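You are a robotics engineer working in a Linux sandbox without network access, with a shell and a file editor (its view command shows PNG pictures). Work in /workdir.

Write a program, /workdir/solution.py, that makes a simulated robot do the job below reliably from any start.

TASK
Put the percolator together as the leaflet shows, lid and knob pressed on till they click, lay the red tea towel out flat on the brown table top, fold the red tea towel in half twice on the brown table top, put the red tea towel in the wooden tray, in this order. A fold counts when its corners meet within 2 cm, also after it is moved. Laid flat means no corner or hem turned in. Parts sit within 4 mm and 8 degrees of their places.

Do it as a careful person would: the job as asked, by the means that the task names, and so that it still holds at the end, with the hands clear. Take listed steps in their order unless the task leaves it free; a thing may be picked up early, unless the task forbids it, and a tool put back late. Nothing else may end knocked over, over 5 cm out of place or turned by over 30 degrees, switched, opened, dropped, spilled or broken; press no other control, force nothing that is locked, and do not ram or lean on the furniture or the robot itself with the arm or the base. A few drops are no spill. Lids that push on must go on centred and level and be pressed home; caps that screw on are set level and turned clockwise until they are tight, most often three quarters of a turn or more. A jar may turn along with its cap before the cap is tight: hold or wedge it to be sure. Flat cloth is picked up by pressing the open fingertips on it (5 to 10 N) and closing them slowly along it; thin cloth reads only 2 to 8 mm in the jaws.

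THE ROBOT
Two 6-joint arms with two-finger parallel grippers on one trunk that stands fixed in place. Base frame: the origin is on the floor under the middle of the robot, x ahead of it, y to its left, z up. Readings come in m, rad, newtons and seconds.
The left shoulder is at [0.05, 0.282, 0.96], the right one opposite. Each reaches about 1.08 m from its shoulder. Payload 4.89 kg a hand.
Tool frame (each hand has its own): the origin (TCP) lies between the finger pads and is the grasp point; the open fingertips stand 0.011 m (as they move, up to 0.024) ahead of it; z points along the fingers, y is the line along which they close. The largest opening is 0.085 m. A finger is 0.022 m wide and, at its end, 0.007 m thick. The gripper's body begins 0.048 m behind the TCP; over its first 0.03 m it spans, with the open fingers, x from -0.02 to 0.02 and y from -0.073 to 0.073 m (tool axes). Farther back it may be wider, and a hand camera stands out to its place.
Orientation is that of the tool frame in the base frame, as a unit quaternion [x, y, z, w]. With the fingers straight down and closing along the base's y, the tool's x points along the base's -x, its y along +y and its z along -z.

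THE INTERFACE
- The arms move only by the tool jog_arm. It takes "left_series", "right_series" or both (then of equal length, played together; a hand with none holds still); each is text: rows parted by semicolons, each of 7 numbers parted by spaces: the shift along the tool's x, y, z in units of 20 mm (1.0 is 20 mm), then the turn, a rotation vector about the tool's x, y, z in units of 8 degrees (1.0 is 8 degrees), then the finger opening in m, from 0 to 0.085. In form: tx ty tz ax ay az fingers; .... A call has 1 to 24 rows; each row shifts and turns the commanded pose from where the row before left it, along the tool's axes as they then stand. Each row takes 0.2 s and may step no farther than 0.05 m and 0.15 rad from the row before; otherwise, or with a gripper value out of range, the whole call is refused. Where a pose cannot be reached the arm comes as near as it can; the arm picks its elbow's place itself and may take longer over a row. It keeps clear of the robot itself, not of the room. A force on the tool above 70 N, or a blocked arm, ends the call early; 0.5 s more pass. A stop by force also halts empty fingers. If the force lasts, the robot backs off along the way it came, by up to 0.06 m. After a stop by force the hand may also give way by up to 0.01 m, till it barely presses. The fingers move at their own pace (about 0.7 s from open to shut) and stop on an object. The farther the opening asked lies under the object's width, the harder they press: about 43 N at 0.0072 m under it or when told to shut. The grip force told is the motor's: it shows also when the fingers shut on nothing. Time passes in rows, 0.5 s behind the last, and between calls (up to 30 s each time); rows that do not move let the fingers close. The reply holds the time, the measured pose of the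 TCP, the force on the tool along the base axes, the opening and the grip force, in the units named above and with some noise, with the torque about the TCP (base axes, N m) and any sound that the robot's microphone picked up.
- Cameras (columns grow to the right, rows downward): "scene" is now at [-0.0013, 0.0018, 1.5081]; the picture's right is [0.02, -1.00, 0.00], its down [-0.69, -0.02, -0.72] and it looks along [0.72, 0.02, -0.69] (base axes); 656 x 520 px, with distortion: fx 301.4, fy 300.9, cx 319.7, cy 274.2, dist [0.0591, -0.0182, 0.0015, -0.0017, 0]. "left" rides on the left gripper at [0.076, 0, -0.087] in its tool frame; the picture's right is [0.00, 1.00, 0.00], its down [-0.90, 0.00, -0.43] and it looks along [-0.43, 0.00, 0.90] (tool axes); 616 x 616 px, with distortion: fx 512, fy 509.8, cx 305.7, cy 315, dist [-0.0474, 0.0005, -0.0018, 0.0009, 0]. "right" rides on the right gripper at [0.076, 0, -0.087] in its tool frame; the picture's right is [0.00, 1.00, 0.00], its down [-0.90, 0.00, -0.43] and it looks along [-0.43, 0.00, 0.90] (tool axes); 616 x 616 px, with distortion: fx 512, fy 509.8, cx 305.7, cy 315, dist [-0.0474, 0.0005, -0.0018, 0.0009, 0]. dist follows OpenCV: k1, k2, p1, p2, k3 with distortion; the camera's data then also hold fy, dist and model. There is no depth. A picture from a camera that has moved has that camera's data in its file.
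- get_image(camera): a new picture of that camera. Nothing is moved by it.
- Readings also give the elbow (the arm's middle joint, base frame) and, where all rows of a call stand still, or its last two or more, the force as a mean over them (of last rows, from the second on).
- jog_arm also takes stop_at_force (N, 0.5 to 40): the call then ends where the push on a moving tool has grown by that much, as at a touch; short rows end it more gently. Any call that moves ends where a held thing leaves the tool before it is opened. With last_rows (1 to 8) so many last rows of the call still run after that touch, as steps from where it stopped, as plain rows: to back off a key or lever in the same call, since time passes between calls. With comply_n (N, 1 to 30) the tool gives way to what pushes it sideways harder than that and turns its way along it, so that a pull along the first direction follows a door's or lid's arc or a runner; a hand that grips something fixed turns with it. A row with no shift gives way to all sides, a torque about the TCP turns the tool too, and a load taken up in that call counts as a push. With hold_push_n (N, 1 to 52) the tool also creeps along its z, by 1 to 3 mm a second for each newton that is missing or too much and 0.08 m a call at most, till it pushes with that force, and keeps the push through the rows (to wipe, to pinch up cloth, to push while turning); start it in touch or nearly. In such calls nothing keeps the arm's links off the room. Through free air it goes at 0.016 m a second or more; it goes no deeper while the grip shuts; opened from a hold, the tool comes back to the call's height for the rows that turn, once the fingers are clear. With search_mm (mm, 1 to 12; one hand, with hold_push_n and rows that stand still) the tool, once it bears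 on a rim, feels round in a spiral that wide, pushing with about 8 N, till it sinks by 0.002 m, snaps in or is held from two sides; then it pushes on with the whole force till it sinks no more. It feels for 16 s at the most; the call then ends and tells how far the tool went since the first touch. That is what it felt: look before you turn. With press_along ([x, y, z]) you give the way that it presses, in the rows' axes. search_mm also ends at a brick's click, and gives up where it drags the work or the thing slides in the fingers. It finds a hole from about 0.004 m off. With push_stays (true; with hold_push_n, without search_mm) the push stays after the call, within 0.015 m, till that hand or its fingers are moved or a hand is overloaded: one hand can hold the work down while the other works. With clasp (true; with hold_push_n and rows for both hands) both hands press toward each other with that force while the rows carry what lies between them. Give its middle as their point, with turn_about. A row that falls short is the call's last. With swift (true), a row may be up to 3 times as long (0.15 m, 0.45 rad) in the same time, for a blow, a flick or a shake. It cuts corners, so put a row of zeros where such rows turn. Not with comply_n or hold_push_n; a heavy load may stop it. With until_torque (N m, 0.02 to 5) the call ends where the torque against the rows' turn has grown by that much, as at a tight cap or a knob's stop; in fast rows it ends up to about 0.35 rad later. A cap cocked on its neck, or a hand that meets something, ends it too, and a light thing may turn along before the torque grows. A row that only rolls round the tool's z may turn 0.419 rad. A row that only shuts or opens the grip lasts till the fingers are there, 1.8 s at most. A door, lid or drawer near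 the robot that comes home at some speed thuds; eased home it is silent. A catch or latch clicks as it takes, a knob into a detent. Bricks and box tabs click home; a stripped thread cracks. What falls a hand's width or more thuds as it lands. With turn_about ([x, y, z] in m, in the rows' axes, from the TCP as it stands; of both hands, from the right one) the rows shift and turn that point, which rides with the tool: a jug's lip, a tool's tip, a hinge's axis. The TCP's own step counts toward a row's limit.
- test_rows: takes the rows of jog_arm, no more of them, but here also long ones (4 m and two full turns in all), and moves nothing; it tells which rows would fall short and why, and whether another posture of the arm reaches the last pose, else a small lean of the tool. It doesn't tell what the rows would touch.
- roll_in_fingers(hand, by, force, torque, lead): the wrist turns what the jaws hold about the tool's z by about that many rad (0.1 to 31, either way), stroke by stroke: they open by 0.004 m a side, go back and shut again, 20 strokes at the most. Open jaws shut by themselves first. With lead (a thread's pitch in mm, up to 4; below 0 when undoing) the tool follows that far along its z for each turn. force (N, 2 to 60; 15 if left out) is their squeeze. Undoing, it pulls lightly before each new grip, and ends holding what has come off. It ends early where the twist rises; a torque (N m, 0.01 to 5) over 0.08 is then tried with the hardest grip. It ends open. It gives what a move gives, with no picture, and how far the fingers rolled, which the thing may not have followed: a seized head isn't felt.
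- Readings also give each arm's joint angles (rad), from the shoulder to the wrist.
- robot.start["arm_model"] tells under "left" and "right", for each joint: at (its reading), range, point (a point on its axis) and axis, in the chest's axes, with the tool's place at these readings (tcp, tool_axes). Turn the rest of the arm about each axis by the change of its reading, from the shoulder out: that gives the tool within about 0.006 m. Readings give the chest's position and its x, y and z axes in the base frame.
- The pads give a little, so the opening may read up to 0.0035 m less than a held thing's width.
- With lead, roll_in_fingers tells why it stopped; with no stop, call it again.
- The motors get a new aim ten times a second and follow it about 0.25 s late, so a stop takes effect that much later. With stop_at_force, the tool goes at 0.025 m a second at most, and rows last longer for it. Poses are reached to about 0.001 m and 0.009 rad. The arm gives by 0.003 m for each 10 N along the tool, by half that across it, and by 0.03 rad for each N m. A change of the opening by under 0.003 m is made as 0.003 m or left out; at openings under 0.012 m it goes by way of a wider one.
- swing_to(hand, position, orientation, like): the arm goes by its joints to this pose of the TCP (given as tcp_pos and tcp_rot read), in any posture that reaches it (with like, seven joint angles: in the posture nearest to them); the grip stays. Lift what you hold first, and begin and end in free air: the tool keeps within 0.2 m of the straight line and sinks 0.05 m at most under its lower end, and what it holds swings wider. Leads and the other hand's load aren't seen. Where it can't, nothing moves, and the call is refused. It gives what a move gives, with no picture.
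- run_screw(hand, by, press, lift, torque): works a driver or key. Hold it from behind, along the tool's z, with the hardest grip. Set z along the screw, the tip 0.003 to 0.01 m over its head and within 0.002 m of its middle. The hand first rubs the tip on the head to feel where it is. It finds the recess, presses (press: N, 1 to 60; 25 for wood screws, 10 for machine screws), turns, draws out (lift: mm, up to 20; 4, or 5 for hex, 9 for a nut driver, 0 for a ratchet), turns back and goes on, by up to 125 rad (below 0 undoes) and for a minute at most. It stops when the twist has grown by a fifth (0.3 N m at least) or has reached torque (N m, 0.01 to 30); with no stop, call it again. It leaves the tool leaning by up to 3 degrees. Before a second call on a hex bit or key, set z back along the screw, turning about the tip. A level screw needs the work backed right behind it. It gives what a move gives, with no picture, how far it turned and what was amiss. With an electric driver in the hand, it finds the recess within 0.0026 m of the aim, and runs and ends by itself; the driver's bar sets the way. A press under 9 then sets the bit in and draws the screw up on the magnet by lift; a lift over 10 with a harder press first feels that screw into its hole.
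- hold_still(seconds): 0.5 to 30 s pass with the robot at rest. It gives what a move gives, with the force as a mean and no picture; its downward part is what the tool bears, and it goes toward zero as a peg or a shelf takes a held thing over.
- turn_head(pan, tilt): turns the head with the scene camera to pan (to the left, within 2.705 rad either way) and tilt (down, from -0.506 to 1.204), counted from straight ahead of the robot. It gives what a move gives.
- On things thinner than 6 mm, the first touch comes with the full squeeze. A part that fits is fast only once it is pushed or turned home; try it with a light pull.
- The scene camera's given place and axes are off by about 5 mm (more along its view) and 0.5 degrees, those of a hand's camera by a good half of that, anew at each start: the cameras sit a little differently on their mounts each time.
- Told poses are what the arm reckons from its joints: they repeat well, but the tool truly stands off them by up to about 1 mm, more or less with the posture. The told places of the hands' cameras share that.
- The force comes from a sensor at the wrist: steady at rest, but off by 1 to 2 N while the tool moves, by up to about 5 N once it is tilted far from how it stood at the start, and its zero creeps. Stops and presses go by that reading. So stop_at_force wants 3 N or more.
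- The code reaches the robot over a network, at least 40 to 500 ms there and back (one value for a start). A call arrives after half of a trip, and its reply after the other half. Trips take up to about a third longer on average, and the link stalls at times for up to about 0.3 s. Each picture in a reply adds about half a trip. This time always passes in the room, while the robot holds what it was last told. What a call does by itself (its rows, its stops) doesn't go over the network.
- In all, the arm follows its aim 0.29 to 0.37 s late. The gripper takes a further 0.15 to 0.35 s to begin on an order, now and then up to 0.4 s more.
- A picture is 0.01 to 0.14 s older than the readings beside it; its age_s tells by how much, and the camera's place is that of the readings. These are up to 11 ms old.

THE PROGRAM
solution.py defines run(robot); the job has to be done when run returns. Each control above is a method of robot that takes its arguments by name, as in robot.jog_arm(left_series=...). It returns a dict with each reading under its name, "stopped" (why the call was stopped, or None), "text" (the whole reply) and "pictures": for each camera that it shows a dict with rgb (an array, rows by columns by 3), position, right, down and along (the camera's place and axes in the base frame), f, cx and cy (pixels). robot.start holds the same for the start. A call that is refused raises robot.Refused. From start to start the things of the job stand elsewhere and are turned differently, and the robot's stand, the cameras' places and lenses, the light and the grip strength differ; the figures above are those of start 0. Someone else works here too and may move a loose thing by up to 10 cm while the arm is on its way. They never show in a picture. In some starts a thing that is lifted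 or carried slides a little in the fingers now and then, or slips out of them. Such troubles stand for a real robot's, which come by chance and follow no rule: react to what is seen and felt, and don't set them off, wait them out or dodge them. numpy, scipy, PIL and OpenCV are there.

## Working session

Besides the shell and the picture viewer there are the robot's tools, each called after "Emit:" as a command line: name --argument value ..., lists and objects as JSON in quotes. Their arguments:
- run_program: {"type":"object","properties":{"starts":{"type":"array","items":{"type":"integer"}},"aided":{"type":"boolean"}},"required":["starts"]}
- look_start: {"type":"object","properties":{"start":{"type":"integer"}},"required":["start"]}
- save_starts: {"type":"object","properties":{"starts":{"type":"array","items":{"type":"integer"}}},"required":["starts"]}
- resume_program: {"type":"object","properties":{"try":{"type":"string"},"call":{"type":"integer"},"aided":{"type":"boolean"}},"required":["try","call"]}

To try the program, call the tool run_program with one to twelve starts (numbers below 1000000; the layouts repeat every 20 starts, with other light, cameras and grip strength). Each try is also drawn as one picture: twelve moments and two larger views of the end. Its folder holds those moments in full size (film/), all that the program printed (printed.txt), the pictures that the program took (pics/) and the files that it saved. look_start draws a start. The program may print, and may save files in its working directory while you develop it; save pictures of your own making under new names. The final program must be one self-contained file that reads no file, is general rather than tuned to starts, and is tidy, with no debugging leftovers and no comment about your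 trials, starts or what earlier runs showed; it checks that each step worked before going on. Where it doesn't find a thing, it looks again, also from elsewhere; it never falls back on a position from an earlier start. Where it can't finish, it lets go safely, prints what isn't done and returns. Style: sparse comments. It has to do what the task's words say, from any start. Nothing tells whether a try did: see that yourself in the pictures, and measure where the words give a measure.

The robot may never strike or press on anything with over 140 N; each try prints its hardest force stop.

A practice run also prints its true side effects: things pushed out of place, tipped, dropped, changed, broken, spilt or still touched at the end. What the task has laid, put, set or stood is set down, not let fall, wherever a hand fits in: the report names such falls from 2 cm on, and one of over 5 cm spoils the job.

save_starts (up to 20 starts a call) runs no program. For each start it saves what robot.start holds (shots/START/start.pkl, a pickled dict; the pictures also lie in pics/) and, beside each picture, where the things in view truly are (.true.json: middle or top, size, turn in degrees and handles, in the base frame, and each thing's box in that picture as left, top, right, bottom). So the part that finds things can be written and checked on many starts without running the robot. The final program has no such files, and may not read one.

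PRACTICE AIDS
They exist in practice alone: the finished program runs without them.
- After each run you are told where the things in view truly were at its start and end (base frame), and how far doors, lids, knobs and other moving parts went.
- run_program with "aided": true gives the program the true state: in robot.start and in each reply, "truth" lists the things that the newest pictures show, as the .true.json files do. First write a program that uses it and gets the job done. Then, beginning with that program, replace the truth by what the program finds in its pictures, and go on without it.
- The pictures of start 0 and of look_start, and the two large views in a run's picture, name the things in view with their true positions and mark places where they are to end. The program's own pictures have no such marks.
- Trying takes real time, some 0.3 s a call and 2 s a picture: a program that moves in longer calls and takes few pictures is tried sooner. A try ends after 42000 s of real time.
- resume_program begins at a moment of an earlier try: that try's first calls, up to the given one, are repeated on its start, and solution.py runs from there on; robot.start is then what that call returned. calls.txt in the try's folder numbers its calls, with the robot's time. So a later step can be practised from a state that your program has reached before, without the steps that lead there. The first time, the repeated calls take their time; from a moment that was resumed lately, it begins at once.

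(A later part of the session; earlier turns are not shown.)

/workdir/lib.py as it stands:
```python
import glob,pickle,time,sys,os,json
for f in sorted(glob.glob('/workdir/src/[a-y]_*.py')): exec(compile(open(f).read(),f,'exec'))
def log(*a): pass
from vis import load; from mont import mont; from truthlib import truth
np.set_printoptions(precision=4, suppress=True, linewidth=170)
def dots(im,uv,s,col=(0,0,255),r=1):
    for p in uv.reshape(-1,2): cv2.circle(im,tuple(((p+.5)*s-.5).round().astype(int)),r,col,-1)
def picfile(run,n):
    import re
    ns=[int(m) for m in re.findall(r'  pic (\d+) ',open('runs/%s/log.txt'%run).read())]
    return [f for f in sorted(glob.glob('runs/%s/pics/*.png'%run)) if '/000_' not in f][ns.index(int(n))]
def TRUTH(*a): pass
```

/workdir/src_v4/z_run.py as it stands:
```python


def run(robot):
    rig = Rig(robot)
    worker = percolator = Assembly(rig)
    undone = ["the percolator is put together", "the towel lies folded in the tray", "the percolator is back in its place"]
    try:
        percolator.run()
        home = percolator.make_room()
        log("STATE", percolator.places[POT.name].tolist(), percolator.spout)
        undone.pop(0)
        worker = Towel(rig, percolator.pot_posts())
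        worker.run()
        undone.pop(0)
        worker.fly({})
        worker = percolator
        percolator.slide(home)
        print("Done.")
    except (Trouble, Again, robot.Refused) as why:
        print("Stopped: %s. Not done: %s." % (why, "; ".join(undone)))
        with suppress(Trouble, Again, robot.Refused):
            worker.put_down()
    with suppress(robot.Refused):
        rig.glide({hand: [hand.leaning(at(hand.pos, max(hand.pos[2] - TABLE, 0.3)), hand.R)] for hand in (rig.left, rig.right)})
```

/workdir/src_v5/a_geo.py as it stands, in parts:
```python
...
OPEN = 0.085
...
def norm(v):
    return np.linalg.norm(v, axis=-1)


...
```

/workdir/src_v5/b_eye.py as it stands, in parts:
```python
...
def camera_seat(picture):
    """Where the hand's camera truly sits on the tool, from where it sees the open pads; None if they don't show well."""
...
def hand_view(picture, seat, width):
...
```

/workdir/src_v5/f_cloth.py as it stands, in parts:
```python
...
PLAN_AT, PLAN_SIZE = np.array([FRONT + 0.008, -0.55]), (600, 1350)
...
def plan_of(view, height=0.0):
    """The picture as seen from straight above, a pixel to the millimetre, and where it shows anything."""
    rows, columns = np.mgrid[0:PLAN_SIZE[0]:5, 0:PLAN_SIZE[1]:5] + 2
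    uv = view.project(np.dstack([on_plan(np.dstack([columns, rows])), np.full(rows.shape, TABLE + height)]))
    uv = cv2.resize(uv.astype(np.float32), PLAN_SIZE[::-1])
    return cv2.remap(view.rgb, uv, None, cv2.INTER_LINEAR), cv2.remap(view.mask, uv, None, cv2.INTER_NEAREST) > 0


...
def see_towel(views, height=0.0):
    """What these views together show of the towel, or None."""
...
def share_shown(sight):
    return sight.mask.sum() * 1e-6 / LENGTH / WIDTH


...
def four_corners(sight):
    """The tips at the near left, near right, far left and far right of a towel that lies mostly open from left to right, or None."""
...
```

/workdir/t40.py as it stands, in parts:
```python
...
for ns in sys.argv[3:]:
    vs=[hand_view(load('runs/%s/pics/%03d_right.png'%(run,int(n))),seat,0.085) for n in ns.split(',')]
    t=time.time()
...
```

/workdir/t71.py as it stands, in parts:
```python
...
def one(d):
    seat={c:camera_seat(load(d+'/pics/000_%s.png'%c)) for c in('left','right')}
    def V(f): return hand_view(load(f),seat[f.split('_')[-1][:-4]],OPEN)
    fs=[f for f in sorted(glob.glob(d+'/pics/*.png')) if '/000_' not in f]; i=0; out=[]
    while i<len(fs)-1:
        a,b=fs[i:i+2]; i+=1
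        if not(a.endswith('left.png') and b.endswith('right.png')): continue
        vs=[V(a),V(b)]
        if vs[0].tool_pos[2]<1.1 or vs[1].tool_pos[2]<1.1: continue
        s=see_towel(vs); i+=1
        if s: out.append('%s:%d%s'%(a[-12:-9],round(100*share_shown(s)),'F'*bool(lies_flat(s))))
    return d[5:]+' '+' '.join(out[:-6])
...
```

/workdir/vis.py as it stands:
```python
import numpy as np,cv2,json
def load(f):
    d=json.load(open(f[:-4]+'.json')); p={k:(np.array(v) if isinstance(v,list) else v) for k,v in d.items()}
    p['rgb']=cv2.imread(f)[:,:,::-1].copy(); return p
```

```bash
cd /workdir && cat src/h_job.py src/z_run.py
```

```text
# Spreading, folding and putting away the towel

AWAY, BACK, LEFT = X[:2], -X[:2], Y[:2]
PATIENCE = 2000
Corner = namedtuple("Corner", "side at out lift")


def sidelong(y, yaw, camera_side):
    """The pose with the shut fingertips one over the other at the table's edge."""
    R = tool(yaw, 72, -90 * camera_side)
    return at((FRONT - 0.003 - 0.011 * abs(toward(yaw)[1]), y), 0.004) - R[:, 2] * tip_ahead(0), R


class Towel(ClothHands):
    def __init__(self, rig, posts):
        super().__init__(rig, posts)
        self.hem_side, self.doubted, self.depth = {}, [], 0
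        self.laid_flat, self.ironed, self.smoothed, self.poor_lays, self.short_lays = False, False, False, 0, 0

    def at_corner(self, hand, tip, other):
        """A pinch across that hem of the corner which runs most nearly toward the other place."""
        for hem in sorted(tip.edges, key=lambda edge: edge @ (tip.at - other)):
            inward = left_of(hem) * np.sign(left_of(hem) @ (tip.edges[0] + tip.edges[1]))
            along = 0.02 + 0.04 / np.tan(np.radians(np.clip(tip.angle, 45, 90)))
            pinch = self.aim(hand, tip.at + along * hem + (INSET + SPAN) * inward, SPAN / 2 * inward, (-hem, hem))
            if pinch:
                self.hem_side[hand] = np.sign(pinch.R[:2, 0] @ hem)
                return pinch

    def worth(self, tip):
        return tip.score - 0.5 * sum(norm(tip.at - place) < 0.06 for place in self.doubted)

    def take(self, pinches, sight):
        if not self.pinch(pinches, sight, 10):
            self.doubted += [p.spot - 2 * p.sweep for hand, p in pinches.items() if hand not in self.holders]
            self.let_go([hand for hand in pinches if len(pinches) == 2 or hand not in self.holders])
            raise Again("the pinch took nothing")

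    def trail(self):
        """Hangs the towel from one hand and draws it down to that hand's side, so that the farthest corner trails."""
        hand = self.holders[0]
        lo, hi = self.room(0.85)
        first, last = (max(lo, -0.25), min(hi - 0.01, 0.2))[::hand.side]
        self.fly({})
        rise, top = (hand.leaning(at(xy, height), tool()) for xy, height in (((0.78, (hand.pos[1] + first) / 2), 0.34), ((0.76, first), 0.49)))
        self.carry({hand: [hand.leaning(hand.pos + UP * 0.06, hand.R), rise, top]})
        self.rig.wait()
        SCENE("hung", [hand])
        self.carry({hand: [hand.leaning(at((0.765, first + 0.12 * (last - first)), 0.42), tool()),
                           (at((0.75, last - 0.04 * hand.side), 0.08), tool()), (at((0.745, last), 0.045),)]}, speed=0.15)
        self.centre, self.doubted, self.laid_flat = np.array([0.77, (first + last) / 2]), [], False
        self.poor_lays = self.short_lays = 0

    def drag(self, sight):
        """Takes the heap where it lies thick and hangs it out."""
        depth = cv2.distanceTransform(sight.mask.astype(np.uint8), cv2.DIST_L2, 3)
        spots = on_plan(np.argwhere(depth > min(0.6 * depth.max(), 28))[::60, ::-1])
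        for spot in sorted(spots, key=lambda p: 0.2 * sum(norm(p - q) < 0.04 for q in self.doubted) - norm(p - sight.centre)):
            for hand in sorted(self.hands, key=lambda h: -h.side * spot[1]):
                p = self.aim(hand, spot, np.zeros(2), [-toward(hand.bearing(spot))], 0.06)
                if p:
                    self.doubted.append(spot)
                    self.fly({hand: (on_tips(spot, p.R, 0.07, p.span), p.R, p.span)})
                    hand.feel(on_tips(spot, p.R, 0, p.span), force=6)
                    hand.grip(0)
                    SHOT("heap", [hand])
                    if hand.width > HOLDS:
                        self.holders = [hand]
                        self.trail()
                    return self.let_go([hand])
        raise Trouble("the towel is out of reach")

    def hang_wide(self, x, way, run, height, lean):
        """Hangs the towel taut between the hands; gives the ends and the tools' axes for its lay, and its span."""
        lo, hi = self.room()
        middle, gap = min(max(0, lo + 0.2), hi - 0.2), min(norm(self.rig.left.pos - self.rig.right.pos) - 0.01, 0.32)
        upright = {hand: facing((0, -hand.side * self.hem_side[hand])) for hand in self.hands}
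        self.hang({hand: np.array([x, middle + hand.side * gap / 2]) for hand in self.hands}, upright, way, run, height, lean)
        gap = self.stretch()
        self.centre, self.ironed, self.smoothed = np.array([0.77, middle]), False, False
        return {hand: np.array([x, middle + hand.side * min(gap, 0.4) / 2]) for hand in self.hands}, upright, gap

    def lay_away(self):
        """Draws the towel up over the table's edge, so that its free corners come to lie flat and near."""
        left, right = self.hands
        ends, upright, gap = self.hang_wide(0.895, AWAY, 0.335, 0.29, 0)
        thicker = max(self.hands, key=lambda hand: hand.width)
        # A hem that stays short is held double at one end.
        self.short_lays = self.short_lays + 1 if gap < 0.35 else 0
        log("short", self.short_lays, [round(hand.width * 1000, 1) for hand in self.hands])
        if gap < 0.25 or self.short_lays > 3:
            self.let_go(self.holders[:1] if gap < 0.25 else [thicker])
            return self.trail()
        for hand, end in ends.items():
            R = trailing(upright[hand], AWAY, -20)
            while abs(end[1]) > 0.1 and clearance(on_tips(end, R, 0.02), R, 0.035, self.obstacles()) < 0.012:
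                end[1] -= 0.005 * hand.side
        self.sweep(ends, upright, AWAY, [(0.325, 0.12, 10), (0.25, 0.055, 10), (0.045, 0.04, 0), (0, 0.02, -20)])
        mask, redness = cloth_mask(*plan_of(self.rig.scene()))
        covered = mask[on_plan_box((0.69, ends[right][1] + 0.01), (0.83, ends[left][1] - 0.01))].mean()
        upper = on_plan_box((0.75, ends[right][1] + 0.07), (0.88, ends[left][1] - 0.07))
        weave = weave_of(slope_of(redness)[upper][cv2.erode(mask.astype(np.uint8), disk(4))[upper] > 0])
        log("covered", round(covered, 2), np.round(weave, 2), TRUTH("red tea towel"))
        self.doubted, self.laid_flat = [end + AWAY * 0.02 for end in ends.values()], False
        self.poor_lays = self.poor_lays + 1 if covered < 0.4 else 0
        if gap < 0.395 and covered > 0.6:
            loose = self.hands
        elif self.poor_lays and thicker.width > 0.0037:
            loose = [thicker]
        elif self.poor_lays > 1:
            loose = self.holders[:1]
        else:
            # Held by a diagonal, it lies double: the hand that stays is the one to which the upper layer's long hem runs.
            loose = [left if weave.imag < 0 else right]
        self.let_go(loose, AWAY)
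        if self.poor_lays > 1:
            self.trail()

    def lay_flat(self):
        ends, upright, _ = self.hang_wide(0.7, BACK, 0.24, 0.26, 30)
        self.sweep(ends, upright, BACK, [(0.22, 0.225, 30), (0.03, 0.045, 0), (0, 0.028, -20)])
        self.sweep(ends, upright, BACK, [(0, 0.004, -20)], 0.05)
        self.stroke_off(ends, upright, BACK)
        self.doubted, self.laid_flat = [end + BACK * 0.045 for end in ends.values()], True

    def take_hem(self, sight):
        """Takes a towel that lies mostly open by the better of its long hems, and lays it anew; False if it can't."""
        tips = four_corners(sight)
        if not tips:
            return False
        near, far = tips[:2], tips[2:]
        if share_shown(sight) > 0.93:
            self.doubted = []
        clean = not self.laid_flat and min(map(self.worth, near)) > -0.15 and norm(near[0].at - near[1].at) > LENGTH - 0.045
        # Laid away by its near hem it is turned over, so that what was tucked under comes to lie on top.
        for pair in (near, far) if clean or self.ironed else sorted((near, far), key=lambda pair: -min(map(self.worth, pair))):
            pinches = {hand: self.at_corner(hand, tip, other.at) for hand, tip, other in zip(self.hands, pair, pair[::-1])}
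            if all(pinches.values()):
                log("== hem", pair is near, clean, [(t.at, round(t.score, 2)) for t in tips])
                self.take(pinches, sight)
                self.lay_flat() if clean and pair is near else self.lay_away()
                return True
        return False

    def iron_corners(self, sight):
        """Strokes out the corners that are turned in, once after each lay; False if there is nothing to stroke."""
        corners = [] if self.ironed else turned_in(sight, self.laid_flat or share_shown(sight) > 0.94)
        for edge, out in corners:
            self.ironed = True
            self.iron(edge, out)
        return bool(corners)

    def raised(self, sight):
        """Looks how high each corner of the spread towel stands."""
        tips, corners = four_corners(sight), []
        left = unit(tips[0].at - tips[1].at)
        tray = np.array([at(corner, height) for corner in corners_of(self.tray, 0.006) for height in (0, 0.036)])
        for hand, steep in [(hand, hand.look()) for hand in self.hands]:
            R = tool(heading(left * hand.side), 22)
            self.fly({hand: (at(sight.centre - 0.02 * hand.side * left, 0.24) - R @ MOUNT_AT, R, OPEN)})
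            views = steep.without(tray), hand.look().without(tray)
            for tip, near in zip(tips[hand.side < 0::2], (1, -1)):
                out = unit(hand.side * left + near * left_of(left))
                corners.append(Corner(hand.side, tip.at, out, lift_of(views, tip.at, out)))
        log("raised", [round(c[3] * 1000, 1) for c in corners], TRUTH("red tea towel"))
        return corners

    def smooth(self, corners, sight):
        """Strokes out the corners that stand up, or lays the towel anew if that was in vain."""
        if self.smoothed:
            return self.take_hem(sight) or self.drag(sight)
        self.smoothed = self.ironed = True
        for corner in corners:
            if corner.lift >= 0.011:
                self.iron(corner.at, corner.out)

    def take_first(self, sight):
        for tip in sorted(sight.tips, key=self.worth, reverse=True):
            for hand in sorted(self.hands, key=lambda h: -h.side * tip.at[1]):
                pinch = self.worth(tip) > -0.1 and self.at_corner(hand, tip, tip.at - Y[:2] * hand.side)
                if pinch:
                    log("== first", tip.at)
                    self.take({hand: pinch}, sight)
                    self.trail()
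                    return True
        return False

    def take_second(self, sight):
        """Takes a corner with the free hand, if it can the one at the other end of the long hem."""
        hand, held = self.free[0], self.holders[0].pos[:2]
        blunt = blunt_tip(sight, LEFT * hand.side + BACK * 1.6 * (held[0] > 0.82))
        tips = [tip for tip in sight.tips + [blunt] if (tip.at - held)[1] * hand.side > 0.2]
        farthest = norm(points_of(sight.mask) - held).max()

        def worth(tip):
            return self.worth(tip) + 0.4 * (0.28 < norm(tip.at - held) < farthest - 0.025) - 0.6 * (norm(tip.at - held) < 0.27)

        for tip in sorted(tips, key=worth, reverse=True):
            pinch = worth(tip) > -0.6 and self.at_corner(hand, tip, held)
            if pinch:
                log("== second", tip.at, round(tip.score, 2), round(norm(tip.at - held), 3), round(farthest, 3))
                self.take({hand: pinch}, sight)
                self.lay_away()
                return True
        return False

    def recover(self):
        """Brings the towel down if a hand holds it in the air."""
        if len(self.holders) == 2:
            self.let_go(self.holders[:1])
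        if self.holders and self.holders[0].pos[2] > TABLE + 0.07:
            self.trail()

    def spread(self):
        """Takes the towel by one corner after another till it lies flat; gives what shows of it then, and the side that lies flatter."""
        while self.rig.reply["time"] < PATIENCE:
            with suppress(Again):
                self.recover()
                sight = self.survey()
                if self.holders:
                    if not self.take_second(sight):
                        self.let_go(self.holders)
                elif lies_flat(sight):
                    corners = self.raised(sight)
                    highest = max(corners, key=lambda corner: corner.lift)
                    if highest.lift < (0.019 if self.smoothed else 0.011):
                        return sight, -highest.side if highest.lift > 0.006 else 1
                    self.smooth(corners, sight)
                elif not (self.iron_corners(sight) or self.take_hem(sight) or self.take_first(sight)):
                    self.drag(sight)
        raise Trouble("the towel does not lie flat")

    def pinch_up(self, pinches, sight):
        if not all(pinches.values()):
            raise Again("the towel is out of reach")
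        for push in (7, 10, 10):
            if self.pinch({hand: p for hand, p in pinches.items() if hand not in self.holders}, sight, push):
                return
        raise Again("the pinch took nothing")

    def lane(self):
        """The y along which the towel is folded."""
        return min(-0.02, self.room(0.9)[1] - 0.17)

    def fold_across(self, sight, under):
        """Lifts the towel by the middles of its long hems and draws the hanging halves up over the table's edge, that side's half under."""
        near, far = midline(sight.mask)
        line, drop = unit(far - near), LENGTH / 2 - SPAN / 2
        self.pinch_up({hand: self.aim(hand, spot, np.zeros(2), [-line], leans=leans) for hand, spot, leans
                       in zip(self.hands[::under], (near + 0.026 * line, far - 0.026 * line), ([25], [0, 10, 20, 25]))}, sight)
        ridge = np.array([FRONT + 0.025 + drop, self.lane() + 0.04 * (under < 0)])
        ends = {hand: ridge + hand.side * LEFT * (norm(far - near) / 2 - 0.026) for hand in self.hands}
        upright = {hand: turn(UP, -90 * under - heading(line)) @ hand.R for hand in self.hands}
        self.hang(ends, upright, AWAY, drop + 0.067, drop + 0.035, 15)
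        self.sweep(ends, upright, AWAY, [(drop + 0.06, 0.08, 25), (drop - 0.02, 0.035, 25), (0.05, 0.018, 15), (0, 0.008, 10)], 0.1)
        self.let_go(self.hands, AWAY, 0.024)
        self.centre = ridge - AWAY * drop / 2

    def steer(self, sight, first, last, push=4):
        """Presses the open fingertips on the towel at one place and yaw, and leads it along to another."""
        hand, (start, yaw), (end, final) = self.rig.left, first, last
        shares = np.r_[[0] * 5, np.linspace(0, 1, 4 + int(max(norm(end - start) / 0.007, abs(final - yaw) / 4))), 1]
        poses = [(start + (end - start) * s, tool(yaw + (final - yaw) * s)) for s in shares]
        with suppress(Again):
            self.come_down({hand: Pinch(start, np.zeros(2), tool(yaw), 0.075, 0)}, sight)
            self.rig.play({hand: [(on_tips(xy, R, 0.007, 0.075), R, 0.075) for xy, R in poses]}, hold_push_n=push)
            SHOT("stroked", [hand])
            hand.shift(UP * 0.05, speed=0.08)
            self.centre = sight.centre + end - start
        return self.survey()

    def swivel(self, sight, way):
        """Turns the folded towel to the left or right till its longer sides point away from the robot."""
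        for _ in range(4):
            shape = oblong(sight.mask)
            angle = way * ((45 - way * heading(shape.along)) % 180 - 45)
            log("swivel?", angle)
            if abs(angle) < 12:
                return sight
            goal = np.array([FRONT + 0.03 + shape.length / 2, self.lane()])
            sight = self.steer(sight, (sight.centre, -angle / 2), (goal, angle / 2), 8)
        raise Again("the towel does not come round")

    def check_fold(self, sight, length, width):
        if not is_folded(sight, length, width):
            raise Again("the fold is not true")
        self.depth = max(norm(np.subtract(*midline(sight.mask))), length)
        return sight

    def tug(self, sight, overhang):
        """Draws the folded towel along till it lies square and stands out over the table's edge; gives what shows of it then."""
        for _ in range(4):
            near, far = midline(sight.mask)
            line = unit(far - near)
            edge, goal = far - self.depth * line, FRONT - overhang
            log("edge?", edge, heading(line))
            if abs(edge[0] - goal) < 0.004 and abs(heading(line)) < 2.5 and abs(edge[1] - self.lane()) < 0.03:
                return sight
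            ahead = max(0.052, FRONT + 0.02 - edge[0]) if goal < edge[0] else self.depth - 0.04
            last = np.array([goal + ahead - 0.002 * (goal < edge[0]), self.lane()])
            sight = self.steer(sight, (edge + ahead * line, heading(line)), (last, 0))
        raise Again("the towel does not come along")

    def take_edge(self, places):
        """Takes all the layers by their faces where they stand out over the table's edge; the lower fingers rise along its front."""
        rows = {}
        for hand, (y, yaw, camera_side) in places.items():
            (pos, R), ahead = sidelong(y, yaw, camera_side), flat3(toward(yaw))
            rows[hand] = [(pos + 0.9 * ahead * (tip_ahead(0) - tip_ahead(w) + 0.15 * w) - UP * 0.07 * w, R, w) for w in np.linspace(OPEN, 0, 10)]
        self.fly({hand: (path[0][0] + [-0.05, 0, 0.06], *path[0][1:]) for hand, path in rows.items()})
        self.rig.glide({hand: [(path[0][0] - X * 0.05,)] for hand, path in rows.items()}, speed=0.1)
        self.rig.glide({hand: [path[0]] for hand, path in rows.items()}, speed=0.025, ease=0, stop_at_force=4)
        SHOT("round", rows)
        self.rig.play(rows)
        self.rig.play({hand: path[-1:] for hand, path in rows.items()})
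        SHOT("gripped", rows)
        self.holders = list(rows)
        if min(hand.width for hand in rows) < HOLDS:
            self.let_go(self.holders, width=0.02)
            raise Again("the edge was missed")

    def fold_over(self, sight):
        """Takes the doubled towel by its near corners, draws it closer, and turns them over onto the far ones."""
        near, far = midline(sight.mask)
        line = unit(far - near)
        left, (middle, half) = left_of(line), span_at(sight.mask, near, line, 0.015)
        self.take_edge({hand: (middle[1] + hand.side * (half - 0.024), heading(line) - 22 * hand.side, hand.side) for hand in self.hands})
        pull = line * (FRONT + 0.032 + self.depth / 2 - far[0])
        self.lead({hand: [(hand.pos + [*pull, 0.014], turn(Y, 12) @ hand.R)] for hand in self.hands}, 0.08)
        SCENE("drawn", self.hands)
        routes = {hand: [] for hand in self.hands}
        for hand in self.hands:
            tips = (hand.pos + hand.R[:, 2] * tip_ahead(0))[:2]
            radius = (far + pull - tips) @ line - self.depth / 2
            for angle in range(15, 181, 15):
                (across, up), share = toward(angle), angle / 180
                R = turn(flat3(left), 95 * toward(angle / 2)[1]) @ hand.R
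                place = at(tips + line * (radius * (1 - across) - 0.026 * share ** 1.5), 0.014 + 0.62 * radius * up + 0.014 * share)
                routes[hand].append((place - R[:, 2] * tip_ahead(0), R))
        self.lead(routes, 0.08)
        self.rig.wait()
        guesses = {hand: middle + far - near + pull + hand.side * half * left for hand in self.hands}
        errors = {hand: corner_near(hand.look(), guess, line, hand.side * left) - guess for hand, guess in guesses.items()}
        log("turned", [(hand.pos, round(hand.width * 1000, 1)) for hand in self.hands], TRUTH("red tea towel"), list(guesses.values()), list(errors.values()))
        aside = left * (errors[self.rig.left] @ left + 0.003)
        self.lead({hand: [(hand.pos + [*(aside + line * (error @ line + 0.022)), -0.012],)] for hand, error in errors.items()}, 0.03)
        self.let_go(self.hands, -line, 0.026)
        self.centre = np.array([FRONT + 0.1, middle[1]])

    def stow(self, sight):
        """Takes the folded towel where its four corners meet, and lays it in the tray along its diagonal."""
        hand, slant = self.rig.left, 33
        middle, half = span_at(sight.mask, midline(sight.mask)[0], AWAY, 0.02)
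        self.take_edge({hand: (middle[1] + half - 0.026, -slant, -1)})
        way = toward(180 - slant)
        hanging = facing(left_of(way))
        self.carry({hand: [(hand.pos + [0.005, 0, 0.04],), (hand.pos + [0.07, -0.04, 0.17], trailing(hanging, way, 55)),
                           (hand.pos + [0.12, -0.06, 0.26], trailing(hanging, way, 35))]}, speed=0.1)
        SCENE("raised", [hand])
        for _ in range(3):
            along = self.tray.along * np.sign(self.tray.along[0])
            way = toward(heading(along) + 180 - slant)
            ends, upright = {hand: self.tray.centre - 0.077 * along + 0.045 * left_of(along)}, {hand: facing(left_of(way))}
            self.hang(ends, upright, way, 0.225, 0.27, 35)
            if not self.tray_has_moved():
                break
        self.sweep(ends, upright, way, [(0.225, 0.22, 35), (0.165, 0.16, 35), (0.075, 0.11, 35)], 0.08)
        SCENE("drawn", [hand])
        self.sweep(ends, upright, way, [(0.025, 0.055, 35), (0, 0.024, 35)], 0.08)
        self.let_go([hand], width=0.016)
        self.centre = self.tray.centre

    def is_stowed(self):
        sight = see_towel([self.find_tray()], 0.012)
        if sight is None:
            return False
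        points = points_of(sight.mask) - self.tray.centre
        reach = np.abs(points @ np.array([self.tray.along, left_of(self.tray.along)]).T).max(0)
        log("stowed?", reach)
        return is_folded(sight, LENGTH / 2, WIDTH / 2, 0.008) and (reach < np.array(TRAY) / 2 + 0.005).all()

    def put_down(self):
        self.recover()
        self.let_go(self.holders)

    def run(self):
        for _ in range(4):
            with suppress(Again):
                self.put_down()
                self.find_tray()
                self.fold_across(*self.spread())
                self.fold_over(self.tug(self.check_fold(self.swivel(self.survey(), -1), WIDTH, LENGTH / 2), 0.024))
                sight = self.tug(self.check_fold(self.swivel(self.survey(), 1), LENGTH / 2, WIDTH / 2), 0.03)
                self.find_tray()
                self.stow(sight)
                if self.is_stowed():
                    return
        raise Trouble("the towel does not lie folded in the tray")


def run(robot):
    rig = Rig(robot)
    worker = percolator = Assembly(rig)
    undone = ["putting the percolator together", "folding the towel and laying it in the tray", "setting the percolator back"]
    try:
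        percolator.run()
        home = percolator.make_room()
        log("STATE", percolator.places[POT.name].tolist(), percolator.spout)
        undone.pop(0)
        worker = Towel(rig, percolator.pot_posts())
        worker.run()
        undone.pop(0)
        worker.fly({})
        worker = percolator
        percolator.slide(home)
        print("Done.")
    except (Trouble, Again, robot.Refused) as why:
        print("Stopped: %s. Not done: %s." % (why, "; ".join(undone)))
        with suppress(Trouble, Again, robot.Refused):
            worker.put_down()
    with suppress(Trouble, robot.Refused):
        rig.glide({hand: [hand.leaning(at(hand.pos, max(hand.pos[2] - TABLE, 0.3)), hand.R)] for hand in (rig.left, rig.right)})
```

```bash
cd /workdir && cat src/f_cloth.py
```

```text
# Seeing the towel and the tray

PLAN_AT, PLAN_SIZE = np.array([FRONT + 0.008, -0.55]), (600, 1350)
TRAY, LENGTH, WIDTH = (0.286, 0.216), 0.417, 0.277
Tip = namedtuple("Tip", "at edges angle score")
Sight = namedtuple("Sight", "mask seen whole centre tips")
Oblong = namedtuple("Oblong", "centre along length width")


def on_plan(pixels):
    return np.asarray(pixels, float)[..., ::-1] * 0.001 + PLAN_AT


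def on_plan_box(lo, hi):
    return tuple(slice(*np.clip((np.array([a, b]) - origin) * 1000, 0, None).astype(int)) for a, b, origin in zip(lo, hi, PLAN_AT))


def plan_of(view, height=0.0):
    """The picture as seen from straight above, a pixel to the millimetre, and where it shows anything."""
    rows, columns = np.mgrid[0:PLAN_SIZE[0]:5, 0:PLAN_SIZE[1]:5] + 2
    uv = view.project(np.dstack([on_plan(np.dstack([columns, rows])), np.full(rows.shape, TABLE + height)]))
    uv = cv2.resize(uv.astype(np.float32), PLAN_SIZE[::-1])
    return cv2.remap(view.rgb, uv, None, cv2.INTER_LINEAR), cv2.remap(view.mask, uv, None, cv2.INTER_NEAREST) > 0


def disk(radius):
    return cv2.getStructuringElement(cv2.MORPH_ELLIPSE, (2 * radius + 1, 2 * radius + 1))


def opened(mask, radius):
    return cv2.morphologyEx(mask.astype(np.uint8), cv2.MORPH_OPEN, disk(radius))


def contour(mask):
    return max(cv2.findContours(mask.astype(np.uint8), cv2.RETR_EXTERNAL, cv2.CHAIN_APPROX_NONE)[0], key=cv2.contourArea)


def filled(mask):
    return cv2.drawContours(np.zeros(mask.shape, np.uint8), [contour(mask)], 0, 1, -1) > 0


def against_wood(rgb, seen):
    """Redness, yellowness and lightness over those of the table top, and where that shows."""
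    layers = np.array(chroma(rgb))
    wood = seen & (layers[1] - 0.3 * layers[0] > np.percentile((layers[1] - 0.3 * layers[0])[seen], 50))
    for _ in range(3):
        red, yellow, light = layers - np.median(layers[:, wood][:, ::7], 1)[:, None, None]
        wood = seen & (np.abs(yellow - 0.3 * red) < 0.12) & (np.abs(red) < 0.17)
    return red, yellow, light, wood


def cloth_mask(rgb, seen):
    """The towel's red checks, and the pale stripes and hems beside them."""
    red, yellow, light, wood = against_wood(rgb, seen)
    hue = yellow - 0.3 * red
    checks = opened(seen & (red > 0.2) & (hue < -0.15) & (light > -0.6), 2)
    if checks.sum() < 600:
        return np.zeros_like(seen), red
    near = cv2.distanceTransform(1 - checks, cv2.DIST_L2, 3) < 28
    weight = np.where(near, 0.05, 1).astype(np.float32) * wood

    def spread(image):
        return cv2.resize(cv2.GaussianBlur(cv2.resize(image, None, fx=0.125, fy=0.125, interpolation=cv2.INTER_AREA), (0, 0), 4), PLAN_SIZE[::-1])

    cut = 0.55 * np.median(hue[checks > 0]) + 0.45 * spread(hue * weight) / (spread(weight) + 1e-6)
    mask = opened(seen & near & (hue < cut) & (red > -0.62) & ((light > -0.25) | (red > -0.1)), 1)
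    count, labels = cv2.connectedComponents(cv2.morphologyEx(mask, cv2.MORPH_CLOSE, disk(2)))
    votes = np.bincount(labels[checks > 0], minlength=count)[1:]
    return (filled(labels == votes.argmax() + 1) if count > 1 else np.zeros_like(seen)), red


def outline(mask):
    """Points a millimetre apart round the mask, in pixels."""
    c = ndi.gaussian_filter1d(contour(mask)[:, 0].astype(float), 1.2, axis=0, mode="wrap")
    c = np.vstack([c, c[:1]])
    t = np.r_[0, np.cumsum(norm(np.diff(c, axis=0)))]
    return np.stack([np.interp(np.arange(0, t[-1]), t, c[:, i]) for i in (0, 1)], 1)


def slope_of(image):
    return cv2.Sobel(image, cv2.CV_32F, 1, 0, ksize=5) + 1j * cv2.Sobel(image, cv2.CV_32F, 0, 1, ksize=5)


def weave_of(slopes):
    """The checks' direction as a complex number with four times its angle; the longer, the clearer it is."""
    return (np.abs(slopes) ** 2 * np.exp(4j * np.angle(slopes))).sum() / ((np.abs(slopes) ** 2).sum() + 1e-9)


def find_tips(mask, seen, redness):
    """The outline's sharp points, scored by how much they look like a corner of the weave."""
    c = outline(mask)
    before, after = unit(c - np.roll(c, 12, 0)), unit(np.roll(c, -12, 0) - c)
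    bend = np.degrees(np.arctan2(np.sign(cross(c, np.roll(c, -1, 0)).sum()) * cross(before, after), (before * after).sum(1)))
    slope = slope_of(redness)
    inner = np.argwhere(cv2.erode(mask.astype(np.uint8), disk(4)))
    room = cv2.distanceTransform(seen.astype(np.uint8), cv2.DIST_L2, 3)
    tips = []
    for i in np.flatnonzero((bend > 40) & (bend == ndi.maximum_filter1d(bend, 21, mode="wrap"))):
        sides = [c[(i + way * np.arange(5, 30)) % len(c)] for way in (1, -1)]
        middles = [side.mean(0) for side in sides]
        fits = [np.linalg.svd(side - middle, full_matrices=False) for side, middle in zip(sides, middles)]
        edges = [vt[0] * np.sign(vt[0] @ (middle - c[i])) for (_, _, vt), middle in zip(fits, middles)]
        angle = np.degrees(np.arccos(np.clip(edges[0] @ edges[1], -1, 1)))
        if not 15 < angle < 140 or room[int(c[i, 1]), int(c[i, 0])] < 8:
            continue
        point = middles[0] + edges[0] * cross(middles[1] - middles[0], edges[1]) / cross(*edges)
        blunt, wavy = norm(point - c[i]), max(s[1] for _, s, _ in fits) / 5
        weave = weave_of(slope[tuple(inner[norm(inner - c[i, ::-1]) < 48].T)])
        square = min((weave * np.exp(-4j * np.arctan2(e[1], e[0]))).real for e in edges)
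        score = square - abs(angle - 90) / 40 - max(0, wavy - 0.3) / 2 - max(0, blunt - 2.5) / 8
        tips.append(Tip(on_plan(point if blunt < 6 else c[i]), [e[::-1] for e in edges], angle, score))
    return sorted(tips, key=lambda tip: -tip.score)


def points_of(mask):
    return on_plan(np.argwhere(mask)[:, ::-1])


def blunt_tip(sight, way):
    """The towel's farthest point along this way, taken for a poor corner."""
    points = points_of(sight.mask)
    reach = points @ unit(way)
    return Tip(points[reach > reach.max() - 0.002].mean(0), list(toward(heading(way) + np.array([135, 225]))), 90, -0.5)


def see_towel(views, height=0.0):
    """What these views together show of the towel, or None."""
    mask, seen, redness = np.ones(PLAN_SIZE, bool), np.zeros(PLAN_SIZE, bool), np.zeros(PLAN_SIZE, np.float32)
    for view in views:
        rgb, shown = plan_of(view, height)
        cloth, red = cloth_mask(rgb, shown)
        mask &= cloth | ~shown
        seen |= shown
        redness[shown] = red[shown]
    mask = opened(mask & seen, 1)
    if mask.sum() < 1000:
        return None
    mask = filled(mask)
    whole = not (cv2.dilate(mask.astype(np.uint8), disk(3)) & ~seen).any()
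    seen[0] = False
    return Sight(mask, seen, whole, on_plan(np.argwhere(mask).mean(0)[::-1]), find_tips(mask, seen, redness))


def oblong(mask):
    a, b, c, _ = on_plan(cv2.boxPoints(cv2.minAreaRect(contour(mask))))
    long, short = sorted((b - a, c - b), key=norm, reverse=True)
    return Oblong((a + c) / 2, unit(long), norm(long), norm(short))


def corners_of(shape, margin=0.0):
    along, across = shape.along * (shape.length / 2 + margin), left_of(shape.along) * (shape.width / 2 + margin)
    return shape.centre + np.array([along + across, along - across, -along - across, across - along])


def has_moved(sight, view, spot):
    """Whether the towel's outline round this spot is no longer where it was seen."""
    rgb, shown = plan_of(view)
    near = on_plan_box(spot - 0.07, spot + 0.07)
    red, yellow, _ = chroma(rgb[near])
    was, both = sight.mask[near].astype(np.uint8), (shown & sight.seen)[near]
    hue = cv2.blur(yellow - 0.3 * red, (5, 5))
    inside, outside = hue[both & (cv2.erode(was, disk(12)) > 0)], hue[both & (cv2.dilate(was, disk(12)) == 0)]
    if min(len(inside), len(outside)) < 300:
        return False
    cut = (np.percentile(inside, 30) + np.percentile(outside, 70)) / 2
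    wrong = max((inside > cut).mean(), (outside < cut).mean())
    log("moved?", round(wrong, 2), round(np.median(inside), 2), round(np.median(outside), 2), len(inside), len(outside))
    return wrong > 0.4


def midline(mask):
    """The near and the far end of the line that halves the towel, square to the two sides that it crosses."""
    shape = oblong(mask)
    along = max((shape.along, -shape.along, left_of(shape.along), -left_of(shape.along)), key=lambda v: v[0])
    points = points_of(mask)
    centre = points.mean(0)
    u, v = (points - centre) @ along, (points - centre) @ left_of(along)
    inner, middle = np.abs(v) < v.max() - 0.02, u[np.abs(v) < 0.025]
    along = unit(along - np.polyfit(v[inner], u[inner], 1)[0] * left_of(along))
    return [centre + along * (middle.mean() + side * len(middle) * 1e-6 / 0.05 / 2) for side in (-1, 1)]


def span_at(mask, point, line, ahead):
    """The middle and the half of the towel's span across this line at the point, as measured a little ahead of it."""
    points = points_of(mask) - point
    across = points[np.abs(points @ line - ahead) < 0.01] @ left_of(line)
    return point + left_of(line) * across.mean(), len(across) * 1e-6 / 0.02 / 2


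def share_shown(sight):
    return sight.mask.sum() * 1e-6 / LENGTH / WIDTH


def is_square(tip, least=-0.15):
    return tip.score > least and abs(tip.angle - 90) < 20


def four_corners(sight):
    """The tips at the near left, near right, far left and far right of a towel that lies mostly open from left to right, or None."""
    shape = oblong(sight.mask)
    if share_shown(sight) < 0.6 or shape.length < 0.33 or abs(shape.along[1]) < 0.8:
        return None
    left = shape.along * np.sign(shape.along[1])
    blunt = [blunt_tip(sight, side * left + near * left_of(left)) for near in (1, -1) for side in (1, -1)]
    return [max([b] + [tip for tip in sight.tips if norm(tip.at - b.at) < 0.03], key=lambda tip: tip.score) for b in blunt]


def lies_flat(sight):
    """Whether the towel shows at its full size, square, and with four clean corners."""
    tips = sight.whole and four_corners(sight)
    if not tips:
        return False
    a, b, c, d = (tip.at for tip in tips)
    log("flat?", round(share_shown(sight), 3), norm([a - b, c - d, a - c, b - d, a - d, b - c]), [(round(t.angle), round(t.score, 2)) for t in tips], TRUTH("red tea towel"))
    return (share_shown(sight) > 0.94 and norm([a - b, c - d]).min() > LENGTH - 0.014 and norm([a - c, b - d]).min() > WIDTH - 0.014
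            and abs(norm(a - d) - norm(b - c)) < 0.02 and all(is_square(tip, -0.45) for tip in tips))


def turned_in(sight, all_round):
    """For each near corner, or each of all four, that is turned in: the place where the outline ends there, and the way out."""
    tips = four_corners(sight)
    if not tips or share_shown(sight) < 0.7:
        return []
    shape, points, found = oblong(sight.mask), points_of(sight.mask), []
    left = shape.along * np.sign(shape.along[1])
    for i, tip in enumerate(tips if all_round else tips[:2]):
        along, across = left * (1, -1)[i % 2], left_of(left) * (1, -1)[i // 2]
        corner = tip.at if is_square(tip) else shape.centre + along * shape.length / 2 + across * shape.width / 2
        short = [not is_square(tip) or is_square(other) and norm(tip.at - other.at) < size - 0.014
                 for other, size in ((tips[i ^ 1], LENGTH), (tips[i ^ 2], WIDTH * all_round))]
        out, inner = unit(along * short[0] + across * short[1]), corner - 0.02 * (along + across)
        line = (points - inner)[np.abs(cross(points - inner, out)) < 0.004] @ out
        if any(short) and len(line):
            found.append((inner + out * line.max(), out))
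    return found


def reach_of(view, corner, out):
    """How far out from this place the sharp lines of the towel's outline and checks extend, as seen against the table."""
    offsets = np.dstack(np.mgrid[-100:101, -100:101]) * 0.0005
    uv = view.project(np.dstack([corner + offsets, np.full(offsets.shape[:2], TABLE)]))
    vivid = 3 * view.tone - 2 * view.tone.mean(2, keepdims=True)
    sharp = (sample(norm(np.abs(slope_of(vivid))), uv) > 75) & view.sees(uv) & (corner[0] + offsets[..., 0] > FRONT + 0.016)
    labels, _ = ndi.label(ndi.binary_dilation(sharp, iterations=5))
    towel = np.bincount(labels[sharp & (offsets @ out < -0.7 * norm(offsets))], minlength=1).argmax()
    return (offsets[sharp & (labels == towel)] @ out).max(initial=-0.05)


def lift_of(views, corner, out):
    """How high a corner stands, from how much farther out it seems to lie in a slanting view than in a steep one."""
    reaches = [reach_of(view, corner, out) for view in views]
    slants = [(corner - view.pos[:2]) @ out / (view.pos[2] - TABLE) for view in views]
    log("lift", corner, np.round(reaches, 4), np.round(slants, 2))
    return (reaches[1] - reaches[0]) / (slants[1] - slants[0])


def is_folded(sight, length, width, slack=0.0):
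    """Whether the outline is a clean oblong of the size that the fold should leave."""
    shape = oblong(sight.mask)
    extra = np.array([shape.length - length, shape.width - width])
    fill = sight.mask.sum() * 1e-6 / shape.length / shape.width
    log("folded?", extra * 1000, round(fill, 3), SPANS(sight), TRUTH("red tea towel"), MEET())
    return sight.whole and -0.022 < extra.min() and extra.max() < 0.018 + slack and fill > 0.87 - slack / width


def see_tray(view):
    """The place where a tray's outline best covers the pale wood in the picture, or None."""
    rgb, seen = plan_of(view, 0.02)
    red, yellow, light, _ = against_wood(rgb, seen)
    pale = np.clip((light - 0.2) * 8, -1, 1) * seen
    pale = cv2.resize(np.where((yellow - 0.3 * red > -0.14) & (red < 0.05), pale, np.minimum(pale, 0)).astype(np.float32),
                      None, fx=1 / 3, fy=1 / 3, interpolation=cv2.INTER_AREA)
    offsets = (np.dstack(np.mgrid[-70:71, -70:71])) * 0.003
    best, tray = 0.3, None
    for along in toward(np.arange(-90, 90, 3)):
        outside = np.maximum(np.abs(offsets @ along) - TRAY[0] / 2, np.abs(offsets @ left_of(along)) - TRAY[1] / 2)
        rim = np.where(np.abs(outside) < 0.025, -np.sign(outside), 0.2 * (outside < 0)).astype(np.float32)
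        score = cv2.filter2D(pale, -1, rim / np.abs(rim).sum(), borderType=cv2.BORDER_CONSTANT)
        _, top, _, pixel = cv2.minMaxLoc(score)
        if top > best:
            best, tray = top, Oblong(on_plan(np.array(pixel) * 3 + 1), along, *TRAY)
    if tray is None:
        return None

    def moved(by):
        return Oblong(tray.centre + by[:2], toward(heading(tray.along) + np.degrees(by[2])), *TRAY)

    def rim_edges(by):
        corners = corners_of(moved(by))
        points = np.vstack([np.linspace(a, b, 24)[2:-2] for a, b in zip(corners, np.roll(corners, 1, 0))])
        tangents = np.repeat(unit(np.roll(corners, 1, 0) - corners), 20, 0)
        return np.c_[points, np.full(80, TABLE + 0.034)], np.c_[tangents, np.zeros(80)], np.ones(80)

    by, share = fit_edges(view, rim_edges, np.zeros(3), [0.02, 0.02, 0.05], (18, 10, 5, 3))
    log("tray", tray.centre, best, moved(by), share)
    return moved(by) if share > 0.4 else tray


def shift_of(tray, before, now):
    """How far the tray's rim has gone between two pictures from the same place."""
    rim = cv2.polylines(np.zeros(PLAN_SIZE, np.uint8), [((corners_of(tray) - PLAN_AT) * 1000).astype(np.int32)[:, ::-1]], True, 1, 70)
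    slopes = [slope_of(chroma(plan_of(view, 0.02)[0])[2]) for view in (before, now)]
    first, second = (np.fft.fft2(slope / np.maximum(np.abs(slope), 3) * weight) for slope, weight in zip(slopes, (rim, 1)))
    match = np.roll(np.fft.ifft2(second * first.conj()).real, 110, (0, 1))[:221, :221]
    return (np.array(np.unravel_index(match.argmax(), match.shape)) - 110) * 0.001


def edge_near(view, place, out):
    """How far out from this place the towel's edge lies, as the first sharp step that is met from outside; None if there is none."""
    steps = np.arange(0.04, -0.03, -0.0005)
    lines = place + steps[:, None] * out + np.linspace(-0.005, 0.005, 9)[:, None, None] * left_of(out)
    uv = view.project(np.dstack([lines, np.full(lines.shape[:2], TABLE + 0.003)]))
    tone = sample(view.tone, uv)
    sharp = (norm(tone[:, 2:] - tone[:, :-2]) > 1) & view.sees(uv[:, 2:]) & view.sees(uv[:, :-2])
    found = steps[2:][sharp.argmax(1)][sharp.any(1)]
    return np.median(found) if len(found) > 5 else None


def corner_near(view, guess, ahead, aside):
    """The towel's corner that points ahead and aside, as a close view shows it near the guess; else the guess."""
    corner = guess
    for out, other, inset in ((ahead, aside, 0.022), (aside, ahead, 0.012), (ahead, aside, 0.012)):
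        step = edge_near(view, corner - inset * other, out)
        if step is None:
            return guess
        corner = corner + step * out
    return corner
```

```bash
cd /workdir && cat > t72.py <<'E'
# plan views of chosen two-hand surveys of a run
from lib import *
d=sys.argv[1]; nums=[int(a) for a in sys.argv[2:]]
seat={c:camera_seat(load(d+'/pics/000_%s.png'%c)) for c in('left','right')}
def V(f): return hand_view(load(f),seat[f.split('_')[-1][:-4]],OPEN)
ims=[]
for k in nums:
    vs=[V(d+'/pics/%03d_left.png'%k),V(d+'/pics/%03d_right.png'%(k+1))]
    s=see_towel(vs)
    (p,m),(q,n)=[plan_of(v) for v in vs]; cy=int((s.centre[1]-PLAN_AT[1])*1000)
    im=q.copy(); use=m&((np.arange(1350)>cy)|~n); im[use]=p[use]
    im=im[:370,cy-245:cy+245][::-1,::-1,::-1].copy(); cv2.putText(im,'%d %.2f'%(k,share_shown(s)),(5,20),0,0.6,(255,255,255),2); ims.append(im)
    t=four_corners(s)
    if t:
        a,b,c,e=(x.at for x in t)
        print(k,np.round(norm([a-b,c-e,a-c,b-e,a-e,b-c]),3),[(round(x.angle),round(x.score,2)) for x in t])
while len(ims)%4: ims.append(ims[0]*0)
cv2.imwrite('v/a.png',np.vstack([np.hstack(ims[i:i+4]) for i in range(0,len(ims),4)]))
E
python3 t72.py runs/074_start1067 236 248 270 284 306 320 341 361 369 390 397 418 438 445 467 474 495 515 522 544
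```

```text
236 [0.389 0.342 0.267 0.278 0.467 0.444] [(90, -0.5), (90, np.float64(0.74)), (86, np.float64(-0.28)), (92, np.float64(0.52))]
248 [0.381 0.364 0.283 0.277 0.47  0.462] [(86, np.float64(0.46)), (92, np.float64(0.69)), (80, np.float64(0.34)), (93, np.float64(0.5))]
270 [0.364 0.383 0.225 0.245 0.428 0.453] [(101, np.float64(0.01)), (93, np.float64(0.5)), (92, np.float64(-0.46)), (89, np.float64(0.7))]
284 [0.365 0.381 0.234 0.243 0.434 0.451] [(97, np.float64(0.48)), (90, np.float64(0.57)), (88, np.float64(-0.07)), (87, np.float64(0.6))]
306 [0.378 0.365 0.235 0.244 0.45  0.433] [(96, np.float64(0.54)), (92, np.float64(0.67)), (90, -0.5), (88, np.float64(0.38))]
320 [0.399 0.383 0.213 0.243 0.466 0.439] [(90, -0.5), (94, np.float64(0.64)), (90, -0.5), (88, np.float64(0.43))]
341 [0.417 0.414 0.224 0.243 0.479 0.473] [(94, np.float64(0.56)), (90, np.float64(0.59)), (89, np.float64(-0.14)), (88, np.float64(0.65))]
361 [0.421 0.393 0.276 0.276 0.501 0.482] [(85, np.float64(0.6)), (87, np.float64(0.51)), (90, -0.5), (92, np.float64(0.62))]
369 [0.42  0.396 0.277 0.276 0.501 0.485] [(85, np.float64(0.45)), (86, np.float64(0.5)), (90, -0.5), (92, np.float64(0.64))]
390 [0.398 0.417 0.242 0.243 0.465 0.483] [(90, -0.5), (95, np.float64(0.59)), (84, np.float64(0.35)), (85, np.float64(0.27))]
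397 [0.403 0.417 0.239 0.241 0.468 0.482] [(90, -0.5), (95, np.float64(0.61)), (84, np.float64(0.38)), (85, np.float64(0.34))]
418 [0.414 0.414 0.227 0.243 0.482 0.47 ] [(95, np.float64(0.4)), (96, np.float64(0.42)), (90, np.float64(-0.07)), (83, np.float64(0.51))]
438 [0.419 0.391 0.277 0.273 0.499 0.479] [(89, np.float64(0.74)), (91, np.float64(0.57)), (90, -0.5), (93, np.float64(0.59))]
445 [0.419 0.397 0.272 0.273 0.5   0.481] [(90, np.float64(0.78)), (87, np.float64(0.51)), (90, -0.5), (92, np.float64(0.57))]
467 [0.396 0.415 0.238 0.241 0.463 0.478] [(90, -0.5), (93, np.float64(0.65)), (91, np.float64(0.6)), (86, np.float64(0.19))]
474 [0.402 0.415 0.238 0.239 0.467 0.478] [(90, -0.5), (99, np.float64(0.49)), (85, np.float64(0.37)), (85, np.float64(0.32))]
495 [0.415 0.408 0.225 0.242 0.476 0.469] [(98, np.float64(0.44)), (96, np.float64(0.38)), (90, -0.5), (87, np.float64(0.64))]
515 [0.419 0.391 0.273 0.274 0.497 0.48 ] [(92, np.float64(0.73)), (91, np.float64(0.54)), (90, -0.5), (93, np.float64(0.59))]
522 [0.418 0.399 0.269 0.274 0.497 0.484] [(92, np.float64(0.72)), (90, np.float64(0.59)), (90, -0.5), (93, np.float64(0.61))]
544 [0.395 0.417 0.239 0.242 0.466 0.477] [(90, -0.5), (94, np.float64(0.62)), (92, np.float64(0.6)), (81, np.float64(0.19))]
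```

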